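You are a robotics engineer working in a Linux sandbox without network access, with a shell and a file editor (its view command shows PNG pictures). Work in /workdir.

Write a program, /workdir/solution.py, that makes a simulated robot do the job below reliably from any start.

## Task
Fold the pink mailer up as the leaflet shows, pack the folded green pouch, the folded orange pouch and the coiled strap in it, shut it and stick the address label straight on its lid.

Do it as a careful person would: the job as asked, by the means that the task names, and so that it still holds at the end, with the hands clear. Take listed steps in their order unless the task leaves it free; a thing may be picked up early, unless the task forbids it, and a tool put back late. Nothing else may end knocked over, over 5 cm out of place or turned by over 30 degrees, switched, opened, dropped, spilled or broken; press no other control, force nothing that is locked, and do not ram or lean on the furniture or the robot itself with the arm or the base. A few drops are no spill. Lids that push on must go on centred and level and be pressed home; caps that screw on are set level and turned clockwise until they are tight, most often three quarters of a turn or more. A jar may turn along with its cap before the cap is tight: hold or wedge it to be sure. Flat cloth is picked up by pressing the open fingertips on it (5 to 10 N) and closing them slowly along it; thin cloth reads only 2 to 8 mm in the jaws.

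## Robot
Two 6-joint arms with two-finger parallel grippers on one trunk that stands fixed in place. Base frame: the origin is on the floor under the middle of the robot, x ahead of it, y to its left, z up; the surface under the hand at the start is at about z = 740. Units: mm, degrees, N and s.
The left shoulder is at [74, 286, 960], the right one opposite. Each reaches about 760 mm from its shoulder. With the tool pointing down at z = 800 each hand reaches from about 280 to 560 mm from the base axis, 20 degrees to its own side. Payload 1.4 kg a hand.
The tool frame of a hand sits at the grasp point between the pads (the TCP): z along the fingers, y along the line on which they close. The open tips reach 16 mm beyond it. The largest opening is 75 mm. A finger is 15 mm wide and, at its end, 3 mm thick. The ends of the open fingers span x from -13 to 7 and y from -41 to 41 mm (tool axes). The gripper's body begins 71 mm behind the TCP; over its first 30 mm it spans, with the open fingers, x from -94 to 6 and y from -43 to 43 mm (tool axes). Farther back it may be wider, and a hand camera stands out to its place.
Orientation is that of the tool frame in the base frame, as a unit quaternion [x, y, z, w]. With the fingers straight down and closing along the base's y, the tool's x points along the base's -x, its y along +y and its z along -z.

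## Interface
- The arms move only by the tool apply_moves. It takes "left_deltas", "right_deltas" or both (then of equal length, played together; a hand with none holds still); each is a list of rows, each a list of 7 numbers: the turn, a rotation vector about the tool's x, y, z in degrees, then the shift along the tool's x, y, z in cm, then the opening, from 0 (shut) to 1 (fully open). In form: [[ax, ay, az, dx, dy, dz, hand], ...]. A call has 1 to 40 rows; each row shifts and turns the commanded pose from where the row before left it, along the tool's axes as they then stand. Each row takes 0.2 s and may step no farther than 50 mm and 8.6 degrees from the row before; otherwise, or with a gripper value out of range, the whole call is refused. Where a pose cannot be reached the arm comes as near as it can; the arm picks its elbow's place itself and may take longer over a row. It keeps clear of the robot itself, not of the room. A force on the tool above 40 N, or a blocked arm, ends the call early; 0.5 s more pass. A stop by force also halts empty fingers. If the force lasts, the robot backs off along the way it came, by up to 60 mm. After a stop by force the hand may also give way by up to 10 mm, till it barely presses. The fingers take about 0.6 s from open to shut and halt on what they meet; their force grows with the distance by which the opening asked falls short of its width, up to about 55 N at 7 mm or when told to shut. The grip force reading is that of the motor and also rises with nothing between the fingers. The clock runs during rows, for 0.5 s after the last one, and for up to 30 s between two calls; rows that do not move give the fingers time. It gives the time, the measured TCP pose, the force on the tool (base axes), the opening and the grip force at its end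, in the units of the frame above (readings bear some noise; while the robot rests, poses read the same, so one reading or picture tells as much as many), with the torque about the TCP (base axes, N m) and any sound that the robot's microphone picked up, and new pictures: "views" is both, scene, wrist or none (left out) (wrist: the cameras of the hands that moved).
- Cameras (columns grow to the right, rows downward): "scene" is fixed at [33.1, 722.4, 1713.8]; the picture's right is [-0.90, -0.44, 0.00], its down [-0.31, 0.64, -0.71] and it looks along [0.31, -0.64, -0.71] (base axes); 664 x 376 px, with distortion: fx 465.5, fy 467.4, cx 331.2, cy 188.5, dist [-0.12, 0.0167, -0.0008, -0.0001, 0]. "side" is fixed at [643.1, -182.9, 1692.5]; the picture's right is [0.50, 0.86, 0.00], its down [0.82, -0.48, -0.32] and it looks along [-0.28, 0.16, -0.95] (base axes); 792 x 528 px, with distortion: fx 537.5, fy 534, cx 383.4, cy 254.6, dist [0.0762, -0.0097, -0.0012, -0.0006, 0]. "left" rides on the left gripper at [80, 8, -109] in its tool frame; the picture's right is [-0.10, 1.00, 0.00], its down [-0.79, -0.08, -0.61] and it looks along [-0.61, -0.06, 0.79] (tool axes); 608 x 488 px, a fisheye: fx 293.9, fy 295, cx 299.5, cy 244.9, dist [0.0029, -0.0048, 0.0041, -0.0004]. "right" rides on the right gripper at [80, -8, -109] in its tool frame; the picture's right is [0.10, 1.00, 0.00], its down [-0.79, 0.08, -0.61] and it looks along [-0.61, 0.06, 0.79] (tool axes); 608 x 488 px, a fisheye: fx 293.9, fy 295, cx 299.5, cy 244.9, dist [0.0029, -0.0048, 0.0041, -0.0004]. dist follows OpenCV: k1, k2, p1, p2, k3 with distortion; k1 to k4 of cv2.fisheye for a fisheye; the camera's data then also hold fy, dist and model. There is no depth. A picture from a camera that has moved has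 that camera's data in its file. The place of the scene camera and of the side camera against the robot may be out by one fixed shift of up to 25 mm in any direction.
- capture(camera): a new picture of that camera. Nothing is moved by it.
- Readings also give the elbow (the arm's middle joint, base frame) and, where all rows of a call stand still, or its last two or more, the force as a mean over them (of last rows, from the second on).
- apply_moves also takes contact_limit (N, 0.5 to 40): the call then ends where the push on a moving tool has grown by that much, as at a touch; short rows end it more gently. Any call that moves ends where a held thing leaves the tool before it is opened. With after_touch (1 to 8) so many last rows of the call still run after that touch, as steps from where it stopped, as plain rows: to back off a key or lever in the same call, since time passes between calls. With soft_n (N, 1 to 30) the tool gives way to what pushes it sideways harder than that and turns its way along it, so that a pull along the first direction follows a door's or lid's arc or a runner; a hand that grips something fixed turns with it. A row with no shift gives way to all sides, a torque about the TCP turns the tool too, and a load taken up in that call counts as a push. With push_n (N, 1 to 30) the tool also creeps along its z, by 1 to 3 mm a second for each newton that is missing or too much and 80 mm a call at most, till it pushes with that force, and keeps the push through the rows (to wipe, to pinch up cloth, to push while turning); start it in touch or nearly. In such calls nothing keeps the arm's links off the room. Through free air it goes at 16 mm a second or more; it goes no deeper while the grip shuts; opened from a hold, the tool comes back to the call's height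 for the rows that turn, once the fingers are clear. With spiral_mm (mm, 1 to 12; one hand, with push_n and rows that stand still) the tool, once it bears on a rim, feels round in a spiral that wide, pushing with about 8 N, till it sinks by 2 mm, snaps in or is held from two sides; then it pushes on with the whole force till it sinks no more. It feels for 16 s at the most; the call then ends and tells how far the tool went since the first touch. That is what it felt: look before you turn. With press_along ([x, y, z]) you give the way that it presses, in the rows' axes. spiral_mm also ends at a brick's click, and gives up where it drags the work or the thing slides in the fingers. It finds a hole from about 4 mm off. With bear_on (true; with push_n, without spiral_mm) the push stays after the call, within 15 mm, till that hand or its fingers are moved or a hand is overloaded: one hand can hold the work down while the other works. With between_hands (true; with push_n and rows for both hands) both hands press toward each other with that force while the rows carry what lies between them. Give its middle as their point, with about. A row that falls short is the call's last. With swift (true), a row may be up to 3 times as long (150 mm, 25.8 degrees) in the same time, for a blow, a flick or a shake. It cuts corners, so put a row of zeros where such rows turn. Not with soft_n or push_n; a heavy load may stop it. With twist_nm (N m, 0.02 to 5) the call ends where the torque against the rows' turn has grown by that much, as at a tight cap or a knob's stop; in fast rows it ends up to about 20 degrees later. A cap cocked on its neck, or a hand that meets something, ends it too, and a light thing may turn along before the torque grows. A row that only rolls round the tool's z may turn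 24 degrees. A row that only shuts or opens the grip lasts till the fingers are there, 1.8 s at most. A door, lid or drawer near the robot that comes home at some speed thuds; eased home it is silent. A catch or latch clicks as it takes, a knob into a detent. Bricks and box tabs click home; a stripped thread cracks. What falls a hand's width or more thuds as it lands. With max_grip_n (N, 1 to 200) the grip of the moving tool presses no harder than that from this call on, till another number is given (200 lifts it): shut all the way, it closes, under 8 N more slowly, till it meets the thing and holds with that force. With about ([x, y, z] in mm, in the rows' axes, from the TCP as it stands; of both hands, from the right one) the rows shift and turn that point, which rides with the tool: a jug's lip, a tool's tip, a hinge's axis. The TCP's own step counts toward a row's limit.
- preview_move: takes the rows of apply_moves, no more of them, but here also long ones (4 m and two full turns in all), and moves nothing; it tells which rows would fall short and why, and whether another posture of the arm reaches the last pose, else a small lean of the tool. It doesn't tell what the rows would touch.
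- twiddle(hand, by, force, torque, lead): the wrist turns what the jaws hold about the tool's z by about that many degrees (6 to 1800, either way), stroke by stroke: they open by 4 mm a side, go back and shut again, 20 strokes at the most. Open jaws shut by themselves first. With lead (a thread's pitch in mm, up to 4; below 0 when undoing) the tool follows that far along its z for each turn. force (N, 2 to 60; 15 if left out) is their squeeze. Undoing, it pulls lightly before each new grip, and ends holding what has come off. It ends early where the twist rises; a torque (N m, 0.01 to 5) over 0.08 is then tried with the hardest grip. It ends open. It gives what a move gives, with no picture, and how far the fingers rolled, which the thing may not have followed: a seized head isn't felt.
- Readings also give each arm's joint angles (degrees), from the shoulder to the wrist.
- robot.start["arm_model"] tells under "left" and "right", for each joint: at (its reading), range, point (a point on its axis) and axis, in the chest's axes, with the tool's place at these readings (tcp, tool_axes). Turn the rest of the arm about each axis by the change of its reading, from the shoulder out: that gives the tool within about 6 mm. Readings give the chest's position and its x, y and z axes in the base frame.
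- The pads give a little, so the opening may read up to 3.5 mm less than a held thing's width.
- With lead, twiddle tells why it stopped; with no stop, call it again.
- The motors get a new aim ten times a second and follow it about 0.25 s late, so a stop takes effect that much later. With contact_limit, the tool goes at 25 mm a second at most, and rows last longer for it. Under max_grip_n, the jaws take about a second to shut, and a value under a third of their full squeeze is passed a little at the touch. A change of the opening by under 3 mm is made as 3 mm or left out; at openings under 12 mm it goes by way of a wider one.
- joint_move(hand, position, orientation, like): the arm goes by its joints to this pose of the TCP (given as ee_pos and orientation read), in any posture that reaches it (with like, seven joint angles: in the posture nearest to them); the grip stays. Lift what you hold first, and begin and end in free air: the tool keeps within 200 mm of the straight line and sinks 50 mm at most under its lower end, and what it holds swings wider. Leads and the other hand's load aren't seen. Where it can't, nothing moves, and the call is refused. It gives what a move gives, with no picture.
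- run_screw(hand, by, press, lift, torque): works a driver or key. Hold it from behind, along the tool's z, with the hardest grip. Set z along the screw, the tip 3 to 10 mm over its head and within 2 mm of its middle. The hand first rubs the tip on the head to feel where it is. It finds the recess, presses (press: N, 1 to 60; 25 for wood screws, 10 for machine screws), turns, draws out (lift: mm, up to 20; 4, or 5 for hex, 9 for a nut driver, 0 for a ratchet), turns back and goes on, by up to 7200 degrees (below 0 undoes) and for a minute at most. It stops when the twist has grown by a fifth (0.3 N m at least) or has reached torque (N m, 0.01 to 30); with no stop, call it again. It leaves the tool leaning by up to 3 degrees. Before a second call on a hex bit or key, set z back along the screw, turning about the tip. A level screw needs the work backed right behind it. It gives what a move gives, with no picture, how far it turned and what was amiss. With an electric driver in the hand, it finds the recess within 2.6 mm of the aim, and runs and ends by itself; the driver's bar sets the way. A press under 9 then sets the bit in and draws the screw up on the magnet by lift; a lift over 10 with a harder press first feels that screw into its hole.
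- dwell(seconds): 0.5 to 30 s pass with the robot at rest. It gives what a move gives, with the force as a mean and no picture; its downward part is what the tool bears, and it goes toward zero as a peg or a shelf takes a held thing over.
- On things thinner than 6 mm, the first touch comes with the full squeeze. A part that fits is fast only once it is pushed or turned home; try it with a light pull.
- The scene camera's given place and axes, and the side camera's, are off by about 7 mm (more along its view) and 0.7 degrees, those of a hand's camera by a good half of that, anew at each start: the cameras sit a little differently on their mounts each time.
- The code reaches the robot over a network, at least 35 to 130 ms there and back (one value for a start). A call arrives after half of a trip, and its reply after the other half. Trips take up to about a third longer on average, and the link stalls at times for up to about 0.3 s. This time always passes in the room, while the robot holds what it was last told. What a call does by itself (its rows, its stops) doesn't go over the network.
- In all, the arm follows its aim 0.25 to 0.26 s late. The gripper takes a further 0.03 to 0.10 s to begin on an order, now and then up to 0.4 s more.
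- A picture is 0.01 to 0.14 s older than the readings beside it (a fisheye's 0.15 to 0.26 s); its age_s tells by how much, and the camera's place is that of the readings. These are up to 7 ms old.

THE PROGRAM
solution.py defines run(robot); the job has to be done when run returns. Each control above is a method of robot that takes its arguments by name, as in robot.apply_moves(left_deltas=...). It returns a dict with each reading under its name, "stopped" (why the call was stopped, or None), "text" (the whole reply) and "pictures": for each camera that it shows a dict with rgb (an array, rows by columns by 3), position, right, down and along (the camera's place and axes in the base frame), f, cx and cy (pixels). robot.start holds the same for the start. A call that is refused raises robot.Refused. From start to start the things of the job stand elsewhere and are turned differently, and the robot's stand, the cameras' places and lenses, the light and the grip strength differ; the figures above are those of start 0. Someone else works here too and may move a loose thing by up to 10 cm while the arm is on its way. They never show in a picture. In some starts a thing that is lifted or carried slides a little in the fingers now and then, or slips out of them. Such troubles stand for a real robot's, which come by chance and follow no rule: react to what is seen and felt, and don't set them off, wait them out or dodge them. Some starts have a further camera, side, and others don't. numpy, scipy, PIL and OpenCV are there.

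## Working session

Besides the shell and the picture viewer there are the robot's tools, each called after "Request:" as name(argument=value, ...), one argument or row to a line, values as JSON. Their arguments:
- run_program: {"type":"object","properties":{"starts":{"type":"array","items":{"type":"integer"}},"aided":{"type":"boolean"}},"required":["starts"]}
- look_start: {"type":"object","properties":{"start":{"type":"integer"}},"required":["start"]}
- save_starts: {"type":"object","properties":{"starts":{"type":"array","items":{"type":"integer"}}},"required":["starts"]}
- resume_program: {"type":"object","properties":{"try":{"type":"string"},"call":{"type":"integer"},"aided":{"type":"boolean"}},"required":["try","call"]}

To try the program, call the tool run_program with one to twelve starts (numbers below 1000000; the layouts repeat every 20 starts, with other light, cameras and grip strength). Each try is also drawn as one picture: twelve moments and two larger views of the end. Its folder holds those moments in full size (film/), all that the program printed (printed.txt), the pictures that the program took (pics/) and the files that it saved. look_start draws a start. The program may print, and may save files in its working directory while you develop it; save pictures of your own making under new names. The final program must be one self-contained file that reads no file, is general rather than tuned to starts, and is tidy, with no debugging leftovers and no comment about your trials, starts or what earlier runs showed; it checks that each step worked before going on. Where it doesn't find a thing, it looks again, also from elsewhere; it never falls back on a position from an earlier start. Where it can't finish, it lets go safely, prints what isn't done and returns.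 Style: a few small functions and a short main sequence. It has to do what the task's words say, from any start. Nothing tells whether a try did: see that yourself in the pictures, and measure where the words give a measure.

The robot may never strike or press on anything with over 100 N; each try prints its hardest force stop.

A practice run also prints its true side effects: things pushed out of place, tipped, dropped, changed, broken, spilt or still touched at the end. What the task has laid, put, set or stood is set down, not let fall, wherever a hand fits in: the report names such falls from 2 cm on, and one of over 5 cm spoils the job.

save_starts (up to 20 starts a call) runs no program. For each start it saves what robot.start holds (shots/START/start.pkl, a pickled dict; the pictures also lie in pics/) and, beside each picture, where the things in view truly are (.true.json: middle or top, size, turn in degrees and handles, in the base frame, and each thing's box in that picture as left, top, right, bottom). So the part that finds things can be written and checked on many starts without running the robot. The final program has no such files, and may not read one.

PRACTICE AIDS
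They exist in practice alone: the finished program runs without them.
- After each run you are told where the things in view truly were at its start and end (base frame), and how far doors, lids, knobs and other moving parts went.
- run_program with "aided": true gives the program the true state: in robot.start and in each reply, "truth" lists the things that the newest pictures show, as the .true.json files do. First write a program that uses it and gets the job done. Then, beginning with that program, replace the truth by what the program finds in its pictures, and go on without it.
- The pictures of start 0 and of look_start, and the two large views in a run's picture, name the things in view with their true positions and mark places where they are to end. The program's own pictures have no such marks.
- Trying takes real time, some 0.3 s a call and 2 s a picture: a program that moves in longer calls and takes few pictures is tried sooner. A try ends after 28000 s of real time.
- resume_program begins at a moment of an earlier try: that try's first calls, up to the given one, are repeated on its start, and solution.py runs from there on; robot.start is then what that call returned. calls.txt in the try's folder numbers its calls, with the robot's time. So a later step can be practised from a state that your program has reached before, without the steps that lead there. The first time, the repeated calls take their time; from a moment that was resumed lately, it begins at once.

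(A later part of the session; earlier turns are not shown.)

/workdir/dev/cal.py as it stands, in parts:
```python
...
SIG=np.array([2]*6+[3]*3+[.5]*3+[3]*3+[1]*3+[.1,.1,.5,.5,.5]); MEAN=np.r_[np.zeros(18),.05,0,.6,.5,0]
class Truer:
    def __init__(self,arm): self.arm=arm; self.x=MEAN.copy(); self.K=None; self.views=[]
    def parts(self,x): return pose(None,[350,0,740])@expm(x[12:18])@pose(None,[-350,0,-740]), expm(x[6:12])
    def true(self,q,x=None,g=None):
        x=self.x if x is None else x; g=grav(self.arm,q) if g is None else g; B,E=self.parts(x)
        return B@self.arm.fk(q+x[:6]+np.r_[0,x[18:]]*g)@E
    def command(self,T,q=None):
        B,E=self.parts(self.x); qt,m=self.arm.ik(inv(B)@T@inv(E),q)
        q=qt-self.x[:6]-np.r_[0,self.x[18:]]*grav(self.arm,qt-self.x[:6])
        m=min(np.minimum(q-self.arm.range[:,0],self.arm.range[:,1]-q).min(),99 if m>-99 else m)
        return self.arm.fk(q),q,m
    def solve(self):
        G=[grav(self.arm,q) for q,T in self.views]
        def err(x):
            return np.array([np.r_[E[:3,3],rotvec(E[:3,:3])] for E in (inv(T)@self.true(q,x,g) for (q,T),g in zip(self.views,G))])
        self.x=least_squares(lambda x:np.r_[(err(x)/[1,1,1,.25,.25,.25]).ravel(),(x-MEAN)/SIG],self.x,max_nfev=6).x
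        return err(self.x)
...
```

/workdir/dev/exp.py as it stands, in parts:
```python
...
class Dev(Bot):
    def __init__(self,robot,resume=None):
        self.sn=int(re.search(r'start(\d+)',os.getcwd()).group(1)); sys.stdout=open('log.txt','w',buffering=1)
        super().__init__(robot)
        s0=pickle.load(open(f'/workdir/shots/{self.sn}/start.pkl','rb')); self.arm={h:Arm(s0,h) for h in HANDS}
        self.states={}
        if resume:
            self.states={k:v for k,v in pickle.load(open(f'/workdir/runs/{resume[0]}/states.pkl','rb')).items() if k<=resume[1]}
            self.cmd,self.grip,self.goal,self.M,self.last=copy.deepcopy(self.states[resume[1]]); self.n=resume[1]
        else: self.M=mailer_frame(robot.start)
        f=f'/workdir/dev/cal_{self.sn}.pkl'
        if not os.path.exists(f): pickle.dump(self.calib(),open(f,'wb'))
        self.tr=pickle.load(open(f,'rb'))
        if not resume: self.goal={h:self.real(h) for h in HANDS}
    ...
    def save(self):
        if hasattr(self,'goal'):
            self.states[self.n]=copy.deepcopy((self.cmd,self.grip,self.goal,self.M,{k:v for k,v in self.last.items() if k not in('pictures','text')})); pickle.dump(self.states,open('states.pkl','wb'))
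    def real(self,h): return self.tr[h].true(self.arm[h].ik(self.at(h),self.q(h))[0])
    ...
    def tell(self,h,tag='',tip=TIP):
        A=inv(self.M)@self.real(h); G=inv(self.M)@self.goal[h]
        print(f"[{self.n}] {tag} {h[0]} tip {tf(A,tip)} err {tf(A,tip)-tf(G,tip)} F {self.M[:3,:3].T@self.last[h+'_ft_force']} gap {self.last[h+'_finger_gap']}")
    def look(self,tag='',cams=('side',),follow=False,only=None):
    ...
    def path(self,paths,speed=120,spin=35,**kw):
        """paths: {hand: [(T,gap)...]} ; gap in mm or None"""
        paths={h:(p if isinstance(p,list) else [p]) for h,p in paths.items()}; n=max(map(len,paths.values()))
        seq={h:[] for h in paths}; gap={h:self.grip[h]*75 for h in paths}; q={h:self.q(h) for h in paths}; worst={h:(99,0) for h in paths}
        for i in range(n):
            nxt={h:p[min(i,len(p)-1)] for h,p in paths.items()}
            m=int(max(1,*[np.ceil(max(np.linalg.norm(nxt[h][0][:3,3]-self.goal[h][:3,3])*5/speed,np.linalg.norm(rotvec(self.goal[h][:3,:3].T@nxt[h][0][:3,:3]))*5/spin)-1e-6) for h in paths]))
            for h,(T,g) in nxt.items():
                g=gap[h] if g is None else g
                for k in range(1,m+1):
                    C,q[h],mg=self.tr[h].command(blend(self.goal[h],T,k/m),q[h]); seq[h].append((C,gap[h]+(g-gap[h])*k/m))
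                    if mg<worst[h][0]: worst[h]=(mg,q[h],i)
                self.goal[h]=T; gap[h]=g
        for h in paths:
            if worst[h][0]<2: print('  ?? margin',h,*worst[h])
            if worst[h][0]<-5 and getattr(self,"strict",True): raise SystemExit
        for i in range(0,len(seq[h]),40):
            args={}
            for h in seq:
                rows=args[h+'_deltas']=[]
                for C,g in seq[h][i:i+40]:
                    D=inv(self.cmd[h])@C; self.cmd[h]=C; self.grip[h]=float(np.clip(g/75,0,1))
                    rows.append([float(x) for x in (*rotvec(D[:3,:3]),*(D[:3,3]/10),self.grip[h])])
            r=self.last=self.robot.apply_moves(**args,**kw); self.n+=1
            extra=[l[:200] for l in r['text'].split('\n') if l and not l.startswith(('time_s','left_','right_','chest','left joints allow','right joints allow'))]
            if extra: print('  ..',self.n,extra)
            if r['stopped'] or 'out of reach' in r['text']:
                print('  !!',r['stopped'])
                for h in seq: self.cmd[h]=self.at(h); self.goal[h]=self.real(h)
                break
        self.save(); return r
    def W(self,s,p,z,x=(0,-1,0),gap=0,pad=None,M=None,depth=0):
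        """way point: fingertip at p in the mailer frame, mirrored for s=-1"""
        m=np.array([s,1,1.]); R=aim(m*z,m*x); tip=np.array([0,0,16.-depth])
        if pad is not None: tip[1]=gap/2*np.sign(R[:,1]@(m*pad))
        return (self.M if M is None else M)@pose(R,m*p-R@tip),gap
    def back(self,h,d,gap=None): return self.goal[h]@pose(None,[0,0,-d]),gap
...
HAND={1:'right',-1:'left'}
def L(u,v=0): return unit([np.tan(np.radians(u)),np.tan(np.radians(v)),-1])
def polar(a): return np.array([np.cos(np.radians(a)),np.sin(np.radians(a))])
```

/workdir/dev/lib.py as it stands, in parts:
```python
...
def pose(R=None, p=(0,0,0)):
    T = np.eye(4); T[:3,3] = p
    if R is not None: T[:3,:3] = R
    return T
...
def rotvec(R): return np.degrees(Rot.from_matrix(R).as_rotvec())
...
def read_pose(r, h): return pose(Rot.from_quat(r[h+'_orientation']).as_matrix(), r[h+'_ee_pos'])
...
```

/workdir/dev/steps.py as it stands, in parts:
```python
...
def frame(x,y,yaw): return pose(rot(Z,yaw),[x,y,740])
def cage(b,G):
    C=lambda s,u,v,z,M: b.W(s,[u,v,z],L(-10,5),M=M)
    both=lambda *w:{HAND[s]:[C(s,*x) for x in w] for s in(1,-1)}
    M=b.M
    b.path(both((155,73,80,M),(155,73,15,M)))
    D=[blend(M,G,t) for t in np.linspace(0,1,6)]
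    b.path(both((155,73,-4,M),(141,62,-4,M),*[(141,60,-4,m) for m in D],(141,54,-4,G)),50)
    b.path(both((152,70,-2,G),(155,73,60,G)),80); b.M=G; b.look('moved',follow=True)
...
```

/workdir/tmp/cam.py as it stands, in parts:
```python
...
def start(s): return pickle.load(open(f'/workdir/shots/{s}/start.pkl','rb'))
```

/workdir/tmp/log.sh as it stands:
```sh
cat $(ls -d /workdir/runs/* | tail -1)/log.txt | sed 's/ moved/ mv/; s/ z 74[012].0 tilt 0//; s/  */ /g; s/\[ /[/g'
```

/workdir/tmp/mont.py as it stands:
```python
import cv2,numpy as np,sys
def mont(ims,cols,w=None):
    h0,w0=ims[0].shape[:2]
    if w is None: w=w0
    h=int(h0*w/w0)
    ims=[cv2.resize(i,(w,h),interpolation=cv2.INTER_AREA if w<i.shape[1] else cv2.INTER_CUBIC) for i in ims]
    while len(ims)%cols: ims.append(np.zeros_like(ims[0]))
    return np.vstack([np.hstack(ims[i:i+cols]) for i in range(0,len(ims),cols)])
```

```bash
cd /workdir; ls runs/027_start1 | head -30; for r in 023 024 025 026 027; do echo "--- $r"; cat runs/${r}_start1/*.py 2>/dev/null | tail -n +3; done; cat runs/027_start1/log.txt | sed 's/  */ /g' | cut -c1-170
```

```text
calls.txt
film
film.png
log.txt
pics
printed.txt
snap_0056_side.pkl
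snap_0057_left.pkl
snap_0059_side.pkl
snap_0061_side.pkl
snap_0063_side.pkl
snap_0065_side.pkl
snap_0066_left.pkl
snap_0068_side.pkl
snap_0069_left.pkl
solution.py
states.pkl
--- 023
def run(robot):
    b=Dev(robot)
    cage(b,frame(303,0,-90))
    S=lambda z:b.W(-1,[20,-101,z],L(-10),x=(1,0,0))
    b.path({'left':[S(90),S(20)],'right':[wing(b,30,175),wing(b,4,160)]})
    b.path({'left':[S(-12)]},30); b.tell('left'); b.look('seesaw',('right','side'))
    b.path({'right':[wing(b,3,108)]},50); b.tell('right')
    b.path({'left':[S(20)]},30); b.look('free',('right','side'),True)
    b.path({'left':[S(60)]}); press(b,'left',lambda z:b.W(-1,[0,-40,z],L(-5,10),x=(1,0,0)),-18); b.look('held',('right','side'),True)
    for a0,a in((3,60),(60,105),(105,120)):
        b.path({'right':[wing(b,x,108-x/8) for x in np.arange(a0,a+1,5)]},70); b.tell('right'); b.look(f'a{a}',('right','side'))
    b.path({'left':[b.back('left',40)]},50); b.look('off',('right','side'))
--- 024
def run(robot):
    b=Dev(robot,('023_start1',8))
    S=lambda z:b.W(-1,[20,-101,z],L(-10),x=(1,0,0))
    b.path({'right':[plate(b,8,170,150),plate(b,8,120,192),plate(b,2,100,192),plate(b,2,45,192,63)]},90); b.tell('right')
    b.path({'left':[S(20)]},30); b.look('free',('right',))
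    b.path({'left':[S(60)]}); press(b,'left',lambda z:b.W(-1,[10,-25,z],L(-8),x=(1,0,0)),-24); b.look('held',('right','side'),True)
    for a0,a in((3,30),(30,60),(60,100)):
        b.path({'right':[plate(b,x,45,192,min(70,63+x/2),off=min(x/10,7)) for x in np.arange(a0,a+1,5)]},90); b.tell('right'); b.look(f'a{a}',('right','side'))
--- 025
def run(robot):
    b=Dev(robot,('024_start1',22)); b.look('',follow=True)
    b.path({'right':[plate(b,70,45,185,65,5,7),plate(b,80,45,160,60,-10,7),plate(b,90,50,120,55,-15,7)]},90); b.tell('right'); b.look('r120',('right','side'))
    b.path({'right':[plate(b,96,50,80,50,-15,5),plate(b,105,50,48,50,-15,0)]},60); b.tell('right'); b.look('r48',('right','side'))
    for a in(125,145,165,180):
        b.path({'right':[plate(b,a,50,48+(a-105)/5,50,-15,0)]},40); b.tell('right'); b.tell('left'); b.look(f'a{a}',('right','side'))
    b.wait(4)
    b.path({'right':[plate(b,120,50,48,50,-15,7),plate(b,70,50,48,50,-15,7),b.W(1,[170,110,60],D(50,-15))]},60); b.look('rest',('right','side'))
--- 026
def run(robot):
    b=Dev(robot,('025_start1',45)); b.look('',follow=True)
    b.path({'left':[b.up('left',70)],'right':[b.W(1,[230,100,140],D(40,0))]})
    G=frame(370,0,-90); P=lambda v,z,M=None:b.W(-1,[0,v,z],L(0,22),gap=75,M=M)
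    b.path({'left':[P(30,80),P(40,18)]}); b.path({'left':[P(62,18),P(62,18,G),P(30,40,G)]},50); b.M=G; b.look('pushed',('side','left'),follow=True)
    H=lambda z:b.W(-1,[10,-42,z],L(-8,25),x=(1,0,0))
    b.path({'right':[plate(b,35,150,192,60,20),plate(b,35,45,192,60,20)]})
    press(b,'left',H,-30)
    b.path({'right':[plate(b,x,45,192,60,20-(x-35)/3,7) for x in np.arange(35,96,5)]+[plate(b,105,30,170,52,0,7),plate(b,120,15,140,45,0,7)]},100); b.tell('right'); b.look('a120',('side','right'))
    b.path({'left':[H(15),b.W(-1,[120,-95,40],L(-25,20),x=(1,0,0)),b.W(-1,[210,-95,60],L(-25,10),x=(1,0,0))]},120); b.look('off',('side','right'))
    for a in(135,150,162):
        b.path({'right':[plate(b,a,15,140,45,0,7)]},60); b.tell('right'); b.look(f'a{a}',('side',))
    b.wait(5); b.look('hold',('side','right'))
    b.path({'right':[plate(b,x,15,140,45,0,7) for x in (150,135,120,105,90)]+[plate(b,75,60,150,45,-10,7),plate(b,75,200,150,45,-10,7)]},100); b.look('rest',('side','right'),True)
--- 027
def run(robot):
    b=Dev(robot,('026_start1',51))
    P=lambda *a,**k:plate(b,*a,**k,s=-1)
    b.path({'left':[b.W(-1,[60,0,110],L(-10,15)),b.W(-1,[190,80,130],D(45,20)),P(30,150,192,60,20),P(30,45,192,60,20)]})
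    press(b,'right',lambda z:b.W(1,[158,0,z],L(-30)),-35)
    b.path({'left':[P(x,45,192,60,20-(x-35)/3,7) for x in np.arange(35,96,5)]+[P(105,10,180,55,0,7),P(120,-40,160,48,0,7)]},100); b.tell('left'); b.look('a120',('side','left'))
    for a in(135,150,162):
        b.path({'left':[P(a,-40,150,45,0,7)]},60); b.tell('left'); b.look(f'a{a}',('side',))
    b.wait(5); b.look('hold',('side','left'))
    b.path({'left':[P(x,-40,150,45,0,7) for x in (150,135,120)]+[P(105,-20,150,50,0,7),P(90,20,150,55,-10,7),P(75,60,150,55,-10,7),P(75,200,150,45,-10,7)]},100); b.look('rest',('side','left'),True)
[54] press r tip [150.9 1.6 -0.9] err [-7.1 1.6 34.1] F [ 9.1 -3.8 20.5] gap 0.0
[55] l tip [ 40.3 -14.6 151.3] err [0.3 2.8 7.8] F [0.2 1.5 2.4] gap 0.0
[57] a120 t=76.6 moved [-9. 0.8] 0 z 741.0 tilt 0 | bwall=114 lid=7 Rfear=1 Rwing=1
[58] l tip [ 41. -41.4 116.7] err [1. 3.1 4.3] F [ 1.2 2.1 -0.5] gap 0.0
[59] a135 t=78.2 moved [-9. 0.8] 0 z 742.0 tilt 0 | bwall=129 lid=7 Rfear=1 Rwing=1
[60] l tip [ 42.9 -60.4 93.1] err [ 2.9 9.4 10.7] F [0.2 2.3 1.8] gap 0.0
[61] a150 t=79.6 moved [-9. 0.8] 0 z 742.0 tilt 0 | bwall=136 lid=12 Rbear=-2 Rfear=1 Rwing=1
[62] l tip [ 45.8 -74.1 67.8] err [ 5.8 9.8 13.4] F [-0.5 1.6 3.1] gap 0.0
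[63] a162 t=80.9 moved [-9. 0.8] 0 z 741.0 tilt 0 | bwall=139 lid=25 Rbear=-5 Rfear=1 Rwing=1
[66] hold t=86.6 moved [-9. 0.8] 0 z 741.0 tilt 0 | bwall=139 lid=25 Rbear=-7 Rfear=1 Rwing=1
 ?? margin left -2.8468260863305943 [ -2.7 60. 46.4 90.8 45.7 -13.6] 6
 .. 67 ['left hand out of reach, approached as far as the arm can: row 22 (row 22: joint 4 at its end (1 is at the shoulder); short by 11.0 mm and 1.0 degrees)']
 !! None
[69] rest t=91.8 moved [-9. 0.8] 0 z 742.0 tilt 0 | bwall=81 Lbear=-1 Rbear=-1 Rfear=1 Rwing=1
```

```bash
cd /workdir; cat tmp/lay.py; cat tmp/t6.py | head -30; python - <<'E'
import json
for s in range(20):
    T={}
    for c in('side','scene','left','right'):
        for t in json.load(open(f'shots/{s}/pics/000_{c}.true.json'))['things']: T[t['name']]=t
    g=lambda n:(*[int(x) for x in T[n]['centre'][:2]],int(T[n]['yaw'])) if n in T else None
    print(s,g('pink mailer'),g('folded green pouch'),g('folded orange pouch'),g('coiled strap'),g('address label'))
E
```

```text
import sys,pickle,json,glob; sys.path.insert(0,'/workdir/dev'); sys.path.insert(0,'/workdir/tmp')
from lib import *
from mont import mont
ims=[]
for s in range(20):
    st=pickle.load(open(f'shots/{s}/start.pkl','rb')); c=st['pictures']['side']
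    xs=np.arange(900,0,-3.); ys=np.arange(600,-600,-3.)
    P=np.stack([*np.meshgrid(xs,ys,indexing='ij'),np.full((len(xs),len(ys)),740.)],-1)
    px=project(c,tf(inv(cam_pose(c)),P)).astype(np.float32)
    im=cv2.remap(c['rgb'][...,::-1].copy(),px[...,0],px[...,1],cv2.INTER_LINEAR)
    for x in(200,300,400,600): cv2.line(im,(0,(900-x)//3),(400,(900-x)//3),(0,255,255) if x==300 else (200,200,200),1)
    cv2.line(im,(200,0),(200,300),(200,200,200),1)
    cv2.putText(im,str(s),(4,16),0,.6,(0,255,0),2); ims.append(im)
cv2.imwrite('tmp/o.png',mont(ims,4))
import sys,pickle; sys.path.insert(0,'/workdir/dev')
from steps import *
s0=pickle.load(open('shots/1/start.pkl','rb')); A={h:Arm(s0,h) for h in HANDS}
class B: W=Dev.W
b=B()
def scan(Ts,h='right'):
    w=99;q=None
    for i,T in enumerate(Ts):
        q,m=A[h].ik(T,q)
        if m<w: w=m; k=(i,int(np.argmin(np.minimum(q-A[h].range[:,0],A[h].range[:,1]-q))))
    return f'{w:.0f}{k}'.replace(' ','')
if __name__=='__main__':
  for x0,y0,As in((190,0,[50]),(190,100,[50]),(375,0,[50]),(375,80,[50]),(330,-120,range(50,161,10)),(330,0,range(50,161,10)),(380,-120,range(50,161,10)),(380,0,range(50,161,10)),(420,0,range(50,161,10))):
    b.M=frame(x0,y0,-90)
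    print(x0,y0,[scan([tuck(b,a,0,beta=be)[0] for a in As]) for be in(0,10,20,30,45)])
0 (322, 18, -101) (537, -334, -61) (294, -346, -180) (521, -231, 83) (503, 215, -86)
1 (390, 30, -79) (590, -368, -75) (447, -394, 95) (584, -140, -96) (617, 230, -74)
2 (386, 62, -87) (393, -261, -82) (282, -381, -125) (514, -123, 172) (563, 319, -85)
3 (331, 190, -98) (597, -19, 33) (414, -257, 73) (288, -168, -82) (636, 461, -56)
4 (447, 64, -76) (686, -60, 18) (635, -327, 23) (368, -267, -122) (580, 397, -115)
5 (429, -98, 22) (445, -383, -138) (319, -340, 15) (621, -200, 158) (398, 289, -101)
6 (347, 92, -85) (486, -96, -116) (464, -235, 79) (638, -176, 63) (532, 389, -86)
7 (373, 73, -71) (603, -192, 157) (429, -267, 166) (681, -70, 79) (565, 396, -108)
8 (270, 82, -106) (364, -282, 103) (226, -296, 157) (231, -198, -46) (428, 273, -83)
9 (310, 214, -94) (414, -67, -103) (514, -87, 99) (216, -46, -65) (409, 485, -86)
10 (313, 71, -98) (635, -221, 103) (494, -282, -168) (522, -165, -100) (445, 348, -122)
11 (441, 37, -71) (677, -193, -27) (480, -387, -152) (487, -268, -118) (625, 338, -78)
12 (342, 41, -82) (376, -414, 169) (498, -323, 3) (363, -241, -155) (516, 321, -85)
13 (328, 44, -49) (425, -292, -15) (245, -319, 27) (283, -223, -165) (467, 376, -89)
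14 (431, 176, -72) (508, -114, 164) (662, -55, 115) (311, -196, 137) (676, 428, -87)
15 (380, 85, -78) (600, -187, 40) (467, -198, -178) (599, -76, 105) (617, 423, -97)
16 (354, 82, -103) (510, -167, -38) (474, -340, 120) (265, -231, 19) (471, 352, -121)
17 (432, 53, -83) (533, -237, -147) (525, -388, -115) (322, -145, -45) (642, 353, -117)
18 (214, 204, -100) (400, -127, 40) (253, -200, 75) (281, -27, 30) (400, 443, -69)
19 (395, 160, -99) (588, -133, -104) (592, -265, 10) (493, -86, 62) (516, 347, -54)
```

```bash
cd /workdir; python tmp/lay.py; python - <<'E'
import cv2
im=cv2.imread('/workdir/tmp/o.png'); print(im.shape)
E
```

```text
(1500, 1600, 3)
```

View /workdir/tmp/o.png

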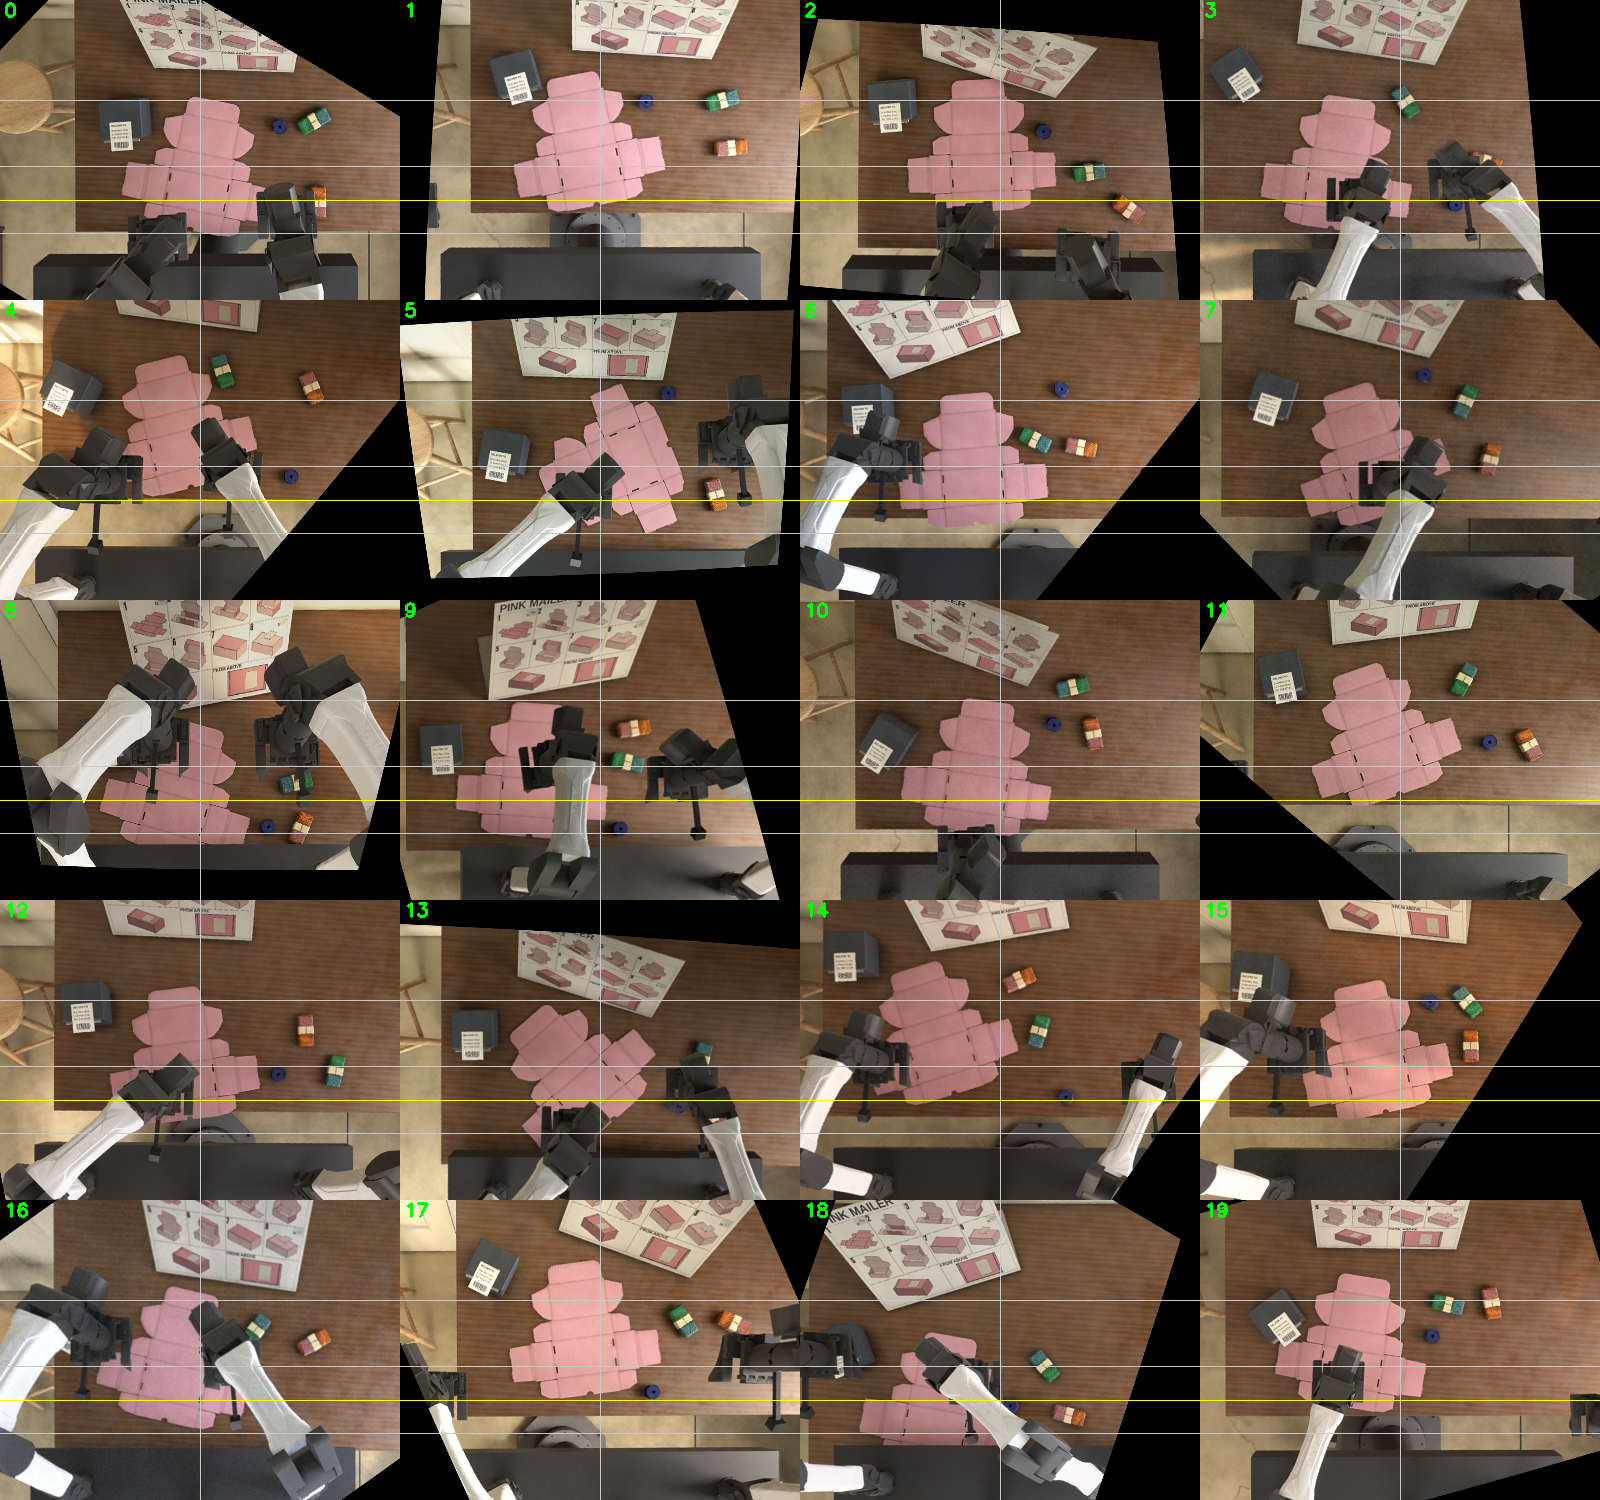

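```bash
cd /workdir; cat > tmp/t8.py <<'E'
import sys,pickle,glob,re; sys.path.insert(0,'/workdir/dev')
from steps import *
np.set_printoptions(precision=3)
D_={h:[] for h in HANDS}; seen=set()
for f in sorted(glob.glob('runs/*/states.pkl')):
    sn=int(re.search(r'start(\d+)',f).group(1)); s0=pickle.load(open(f'shots/{sn}/start.pkl','rb')); A={h:Arm(s0,h) for h in HANDS}
    for n,(cmd,grip,goal,M,last) in pickle.load(open(f,'rb')).items():
        for h in HANDS:
            if h+'_ft_force' not in last: continue
            key=(h,tuple(last[h+'_ee_pos']))
            if key in seen: continue
            seen.add(key)
            q=A[h].ik(read_pose(last,h),np.array(last[h+'_joint angles'])[J])[0]; qc,m=A[h].ik(cmd[h],q)
            if m<0 or np.abs(qc-q).max()<1e-3 or np.abs(qc-q).max()>25: continue
            T,Jm,P,Ax=A[h].fk(q,True); F=np.array(last[h+'_ft_force']); Tq=np.array(last[h+'_wrist_torque'])
            tau=np.array([Ax[j]@(np.cross((T[:3,3]-P[j])/1000,F)+Tq) for j in range(6)])
            D_[h].append((q-qc,tau))
import matplotlib
E
sed -i '$d' tmp/t8.py; cat >> tmp/t8.py <<'E'
for h in HANDS:
    dq=np.array([d[0] for d in D_[h]]); tau=np.array([d[1] for d in D_[h]]); print(h,len(dq))
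    for j in range(6):
        ok=np.ones(len(dq),bool)
        for _ in range(4):
            k=np.polyfit(dq[ok,j],tau[ok,j],1); r=tau[:,j]-np.polyval(k,dq[:,j]); ok=np.abs(r)<3*r[ok].std()
        free=np.abs(tau).max(1)<1.5
        print(j,'Nm/deg %.3f Nm/rad %.1f off %.3f res %.3f range %.1f free dq sd %.2f'%(k[0],k[0]*57.3,k[1],r[ok].std(),np.abs(dq[ok,j]).max(),dq[free,j].std()))
E
python tmp/t8.py
```

```text
left 251
0 Nm/deg 1.256 Nm/rad 72.0 off 0.081 res 0.239 range 5.4 free dq sd 0.23
1 Nm/deg 1.105 Nm/rad 63.3 off 0.034 res 0.416 range 4.4 free dq sd 0.60
2 Nm/deg 0.992 Nm/rad 56.8 off -0.177 res 0.447 range 1.5 free dq sd 0.37
3 Nm/deg 0.195 Nm/rad 11.2 off 0.117 res 0.244 range 10.5 free dq sd 0.63
4 Nm/deg 0.221 Nm/rad 12.7 off -0.007 res 0.111 range 4.3 free dq sd 0.63
5 Nm/deg 0.108 Nm/rad 6.2 off 0.027 res 0.053 range 1.9 free dq sd 0.31
right 367
0 Nm/deg 1.201 Nm/rad 68.8 off 0.012 res 0.318 range 2.1 free dq sd 0.81
1 Nm/deg 0.875 Nm/rad 50.1 off 0.030 res 0.473 range 4.4 free dq sd 0.62
2 Nm/deg 0.766 Nm/rad 43.9 off 0.047 res 0.572 range 3.1 free dq sd 0.49
3 Nm/deg 0.192 Nm/rad 11.0 off 0.004 res 0.371 range 7.2 free dq sd 0.70
4 Nm/deg 0.185 Nm/rad 10.6 off 0.028 res 0.135 range 8.8 free dq sd 1.08
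5 Nm/deg 0.162 Nm/rad 9.3 off 0.002 res 0.061 range 1.9 free dq sd 0.83
```

```bash
cd /workdir
python - <<'E'
import re
s=open('dev/cal.py').read()
s=s.replace("def command(self,T,q=None):","def command(self,T,q=None,load=None):")
s=s.replace("        m=min(np.minimum(q-self","        if load is not None and np.any(load):\n            _,_,P,A=self.arm.fk(qt,True); q=q+SOFT*np.array([a@(np.cross((T[:3,3]-p)/1000,load[:3])+load[3:]) for p,a in zip(P,A)])\n        m=min(np.minimum(q-self")
s=s.replace("class Truer:","SOFT=57.3/np.array([72,72,68,10.3,10.5,10])\nclass Truer:")
open('dev/cal.py','w').write(s)
s=open('dev/exp.py').read()
s=s.replace("self.states={}\n","self.states={}; self.load={h:np.zeros(6) for h in HANDS}\n")
s=s.replace("self.n=resume[1]\n","self.n=resume[1]; self.load=self.last.get('load',self.load)\n")
s=s.replace("{k:v for k,v in self.last.items() if k not in('pictures','text')})); pickle","{**{k:v for k,v in self.last.items() if k not in('pictures','text')},'load':self.load})); pickle")
s=s.replace("""            for h,(T,g) in nxt.items():
                g=gap[h] if g is None else g""","""            for h,(T,g,*w) in nxt.items():
                g=gap[h] if g is None else g; w=w[0] if w else np.zeros(6)""")
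s=s.replace("k/m),q[h]); seq[h].append","k/m),q[h],self.load[h]+(w-self.load[h])*k/m); seq[h].append")
s=s.replace("self.goal[h]=T; gap[h]=g","self.goal[h]=T; gap[h]=g; self.load[h]=w")
s=s.replace("*5/spin)-1e-6) for h in paths]))","*5/spin,np.linalg.norm((nxt[h][2][:3] if len(nxt[h])>2 else 0)-self.load[h][:3])/3)-1e-6) for h in paths]))")
s=s.replace("self.cmd[h]=self.at(h); self.goal[h]=self.real(h)\n                break","self.cmd[h]=self.at(h); self.goal[h]=self.real(h); self.load[h]=np.zeros(6)\n                break")
s=s.replace("M=None,depth=0):","M=None,depth=0,force=(0,0,0),at=None):")
s=s.replace("        return (self.M if M is None else M)@pose(R,m*p-R@tip),gap","        M=self.M if M is None else M; T=M@pose(R,m*p-R@tip); F=M[:3,:3]@(m*force)\n        return T,gap,np.r_[F,np.cross(T[:3,:3]@(tip*[1,1 if at is None else at,1])/1000,F)]")
s=s.replace("print(f\"[{self.n}] {tag} {h[0]} tip {tf(A,tip)} err {tf(A,tip)-tf(G,tip)} F","print(f\"[{self.n}] {tag} {h[0]} tip {tf(A,tip)} err {tf(A,tip)-tf(G,tip)} {rotvec(A[:3,:3]@G[:3,:3].T)} F")
open('dev/exp.py','w').write(s)
E
cat > solution.py <<'E'
import sys; sys.path.insert(0,'/workdir/dev')
from steps import *
def curl(b,s,p,d,x,tilts,gap=74,F=22,grip=8,side=0):
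    h=HAND[s]; d=np.array(d,float); x=np.array(x,float)
    def C(z,t,g,f=0,at=None): return b.W(s,[*p,z],rot(d,side)@(-Z*polar(t)[0]+d*polar(t)[1]),x=x,gap=g,pad=-d,force=(0,0,-f),at=at)
    b.path({h:[C(70,-2,gap),C(10,-2,gap)]}); b.path({h:[C(2,-2.2,gap),C(2,-2.2,gap,F,.2)]},30); b.tell(h,'press'); b.look('press',(h,))
    T,g,w=C(2,-2.2,gap-10,F,.2); b.path({h:[(T,40,w)]*6},max_grip_n=grip); b.tell(h,'shut'); b.look('shut',(h,))
    g=b.last[h+'_finger_gap']
    for t in tilts:
        T,_,w=C(2,t,g,F); b.path({h:[(T,40,w)]},spin=8); b.tell(h,'tilt'); b.look(f't{t}',(h,))
    T,_,w=C(2,t,g,F); b.path({h:[(T,75,w)]*3},max_grip_n=200); b.path({h:[C(80,t,75)]}); b.look('rest',(h,),True)
def run(robot):
    b=Dev(robot)
    cage(b,frame(385,0,-90))
    b.path({'left':[b.W(-1,[280,0,160],L(0))],'right':[b.W(1,[200,0,120],L(0))]})
    curl(b,1,(153,0),X,(0,-1,0),(4,12,22,35),gap=75)
    curl(b,1,(107,46),Y,(1,0,0),(4,10,18))
    curl(b,1,(60,-48),-Y,(1,0,0),(4,10,18))
E
python dev/dry.py 1
```

```text
dry done 49
```

Request:
run_program(
  starts=[1],
  aided=true,
)

```text
start 1: the program ran to its end; ended at 67 s after 49 calls; force stops 0; side effects: none; picture: runs/030_start1/film.png
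truly, at the start (base frame, mm): pink mailer middle [390.0, 30.0, 741.0], turned -79.0 degrees; folded green pouch middle [590.0, -368.0, 749.0], turned -75.0 degrees; pink mailer inside top [394.0, 31.0, 743.0], turned -79.0 degrees; folded orange pouch middle [447.0, -394.0, 749.0], turned 95.0 degrees; coiled strap middle [584.0, -140.0, 749.0], turned -96.0 degrees; address label middle [617.0, 230.0, 815.0], turned -74.0 degrees; pink mailer left inner wall middle [353.0, 220.0, 741.0], turned to 0.0 degrees (shut 90.0, open 0.0); pink mailer left wall top middle [359.0, 188.0, 741.0], turned to 0.0 degrees (shut 90.0, open 0.0); pink mailer left outer wall middle [366.0, 154.0, 741.0], turned to -0.0 degrees (shut 90.0, open 0.0); pink mailer left front ear middle [283.0, 129.0, 741.0], turned to -0.0 degrees (shut 90.0, open 0.0); pink mailer left back ear middle [452.0, 162.0, 741.0], turned to 0.0 degrees (shut 90.0, open 0.0); pink mailer left lid wing middle [539.0, 168.0, 741.0], turned to 0.0 degrees (shut 90.0, open 0.0)
truly, at the end (base frame, mm): pink mailer middle [371.0, 3.0, 742.0], turned -88.0 degrees; folded green pouch middle [590.0, -368.0, 749.0], turned -75.0 degrees; pink mailer inside top [375.0, 3.0, 743.0], turned -88.0 degrees; folded orange pouch middle [447.0, -394.0, 749.0], turned 95.0 degrees; coiled strap middle [584.0, -147.0, 749.0], turned -90.0 degrees; address label middle [617.0, 230.0, 815.0], turned -74.0 degrees; pink mailer right front ear middle [289.0, -117.0, 744.0], turned to 0.1 degrees (shut 90.0, open 0.0); pink mailer front wall middle [284.0, 0.0, 744.0], turned to 4.6 degrees (shut 90.0, open 0.0); pink mailer right outer wall middle [374.0, -124.0, 742.0], turned to 0.0 degrees (shut 90.0, open 0.0);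 pink mailer right wall top middle [375.0, -158.0, 742.0], turned to 0.4 degrees (shut 90.0, open 0.0); pink mailer right inner wall middle [376.0, -191.0, 745.0], turned to 6.6 degrees (shut 90.0, open 0.0); pink mailer left inner wall middle [366.0, 196.0, 742.0], turned to 0.0 degrees (shut 90.0, open 0.0); pink mailer right back ear middle [460.0, -112.0, 742.0], turned to 1.3 degrees (shut 90.0, open 0.0); pink mailer back wall middle [458.0, 5.0, 742.0], turned to 0.2 degrees (shut 90.0, open 0.0); pink mailer left front ear middle [282.0, 118.0, 744.0], turned to 0.0 degrees (shut 90.0, open 0.0); pink mailer left wall top middle [366.0, 163.0, 742.0], turned to 0.0 degrees (shut 90.0, open 0.0)
truly, parts that move: pink mailer left inner wall turns from 90 (shut) to 0 (open) degrees: 0 at the start, 0 to 0 on the way, 0 at the end; pink mailer left wall top turns from 90 (shut) to 0 (open) degrees: 0 at the start, 0 to 0 on the way, 0 at the end; pink mailer left outer wall turns from 90 (shut) to 0 (open) degrees: -0 at the start, -0 to -0 on the way, 0 at the end; pink mailer left front ear turns from 90 (shut) to 0 (open) degrees: -0 at the start, -0 to -0 on the way, 0 at the end; pink mailer left back ear turns from 90 (shut) to 0 (open) degrees: 0 at the start, 0 to 0 on the way, 0 at the end; pink mailer left lid wing turns from 90 (shut) to 0 (open) degrees: 0 at the start, 0 to 0 on the way, 0 at the end; pink mailer right back ear turns from 90 (shut) to 0 (open) degrees: 0 at the start, 0 to 9.2 on the way, 1.3 at the end; pink mailer right wall top turns from 90 (shut) to 0 (open) degrees: 0 at the start, 0 to 14.6 on the way, 0.4 at the end
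```

```bash
cd /workdir; sh tmp/log.sh | cut -c1-200; python tmp/show.py last right 0-9999 5 320
```

```text
[4] mv t=11.2 moved [-7. -8.] 2 | 
[7] press r tip [192.3 -1.3 -2.5] err [1.8 -1.3 -3.1] [0. -0.9 -0. ] F [-0.9 3.2 22.6] gap 75.1
[8] press t=17.9 mv [0. 0.] 0 | 
[9] shut r tip [189.4 -0.2 -1.8] err [3.9 -0.2 -2.6] [0. -0.6 -0.2] F [1. 2.8 21. ] gap 66.2
[10] shut t=20.4 mv [2. -1.1] 0 | 
[11] tilt r tip [189.2 -0.4 1.4] err [3.2 -0.4 -2.9] [0.1 -0.5 -0.1] F [1.5 -1.3 21.1] gap 65.9
[12] t4 t=21.9 mv [2. -1.1] 0 | Rinn=4 Rtop=4
[13] tilt r tip [188. -0. 6.4] err [2.7 -0. -2.5] [-0.3 -0.1 -0.3] F [1.6 -0.4 21. ] gap 65.5
[14] t12 t=23.6 mv [2. -1.1] 0 | Rinn=8 Rtop=8
[15] tilt r tip [185.4 0.2 11.9] err [1.8 0.2 -2.5] [-0.1 0.4 -0.5] F [2.1 0. 20.6] gap 65.1
[16] t22 t=25.7 mv [2. -1.1] 0 | Rinn=13 Rtop=13
[17] tilt r tip [180.2 0.1 18. ] err [0.1 0.1 -3. ] [0.2 0.5 -0.5] F [0.6 0.2 21.7] gap 63.6
[18] t35 t=28.2 mv [2. -1.1] 0 | Rinn=26 Rtop=15
[21] rest t=31.9 mv [-0. -1.] 0 | Rinn=6
[23] press r tip [105.5 80.1 -4.4] err [-1.5 -2.8 -4.9] [-0.3 0.2 0.1] F [-2.6 4.2 22.4] gap 75.1
[24] press t=38.6 mv [1. -0.] 0 | Rinn=6
[25] shut r tip [105. 77.9 -4.7] err [-2. -0.1 -5.4] [-0.4 0.3 0.2] F [-2. 3.2 23.1] gap 71.0
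[26] shut t=40.5 mv [1. 1.] 0 | Rinn=7
[27] tilt r tip [104.5 79.3 0.4] err [-2.5 -2.2 -4.1] [-0.7 0.4 0.2] F [-1.5 1. 22.7] gap 70.7
[28] t4 t=42.0 mv [1. 1.] 0 | bwall=7 Rbear=3 Rinn=7
[29] tilt r tip [104.6 75.4 2.7] err [-2.4 -5.5 -5.5] [-1.5 0.7 0.4] F [-1.9 3.6 22.9] gap 70.3
[30] t10 t=43.5 mv [1. 1.] 0 | bwall=12 Rbear=9 Rinn=7
[31] tilt r tip [105.7 63. 3.4] err [-1.3 -16.7 -9.5] [-3.1 -0.1 0.3] F [-2.6 0.1 21.6] gap 40.0
[32] t18 t=45.9 mv [1.1 2. ] 0 | Rbear=1 Rinn=7
[35] rest t=49.7 mv [3.9 -4.1] 0 | Rbear=1 Rinn=7
[37] press r tip [61.2 -87.7 -2.6] err [1.2 -2.7 -3.1] [-0.6 -0.2 -0.1] F [0.4 -2.6 21.8] gap 74.7
[38] press t=55.3 mv [0. 0.] 0 | Rbear=1 Rinn=7
[39] shut r tip [61.5 -85.3 -2.5] err [1.5 -5.3 -3.2] [-0.5 -0.7 0.1] F [-1. -1.5 21.3] gap 68.5
[40] shut t=57.2 mv [-0. -1.] 0 | Rbear=1 Rinn=7
[41] tilt r tip [61.4 -85.8 0.7] err [1.4 -3.6 -3.7] [0.1 -0.8 0.1] F [-0.7 -0.5 21.1] gap 68.5
[42] t4 t=58.7 mv [-0. -1.] 0 | fwall=6 Rbear=1 Rinn=7
[43] tilt r tip [61.5 -84.5 4.7] err [1.5 -2.7 -3.3] [0.1 -0.8 0.3] F [0. -1.8 20.6] gap 68.1
[44] t10 t=60.2 mv [-0. -1.] 0 | fwall=13 Rbear=1 Rinn=7
[45] tilt r tip [61.6 -82.2 8.9] err [1.6 -1.7 -3.7] [0.7 -0.6 0.3] F [0. -2.4 21.6] gap 67.3
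[46] t18 t=61.9 mv [-0. -1.] 0 | fwall=22 Rbear=1 Rinn=7
[49] rest t=66.8 mv [-0. -1.] 0 | fwall=5 Rbear=1 Rinn=7
/workdir/runs/030_start1 19
```

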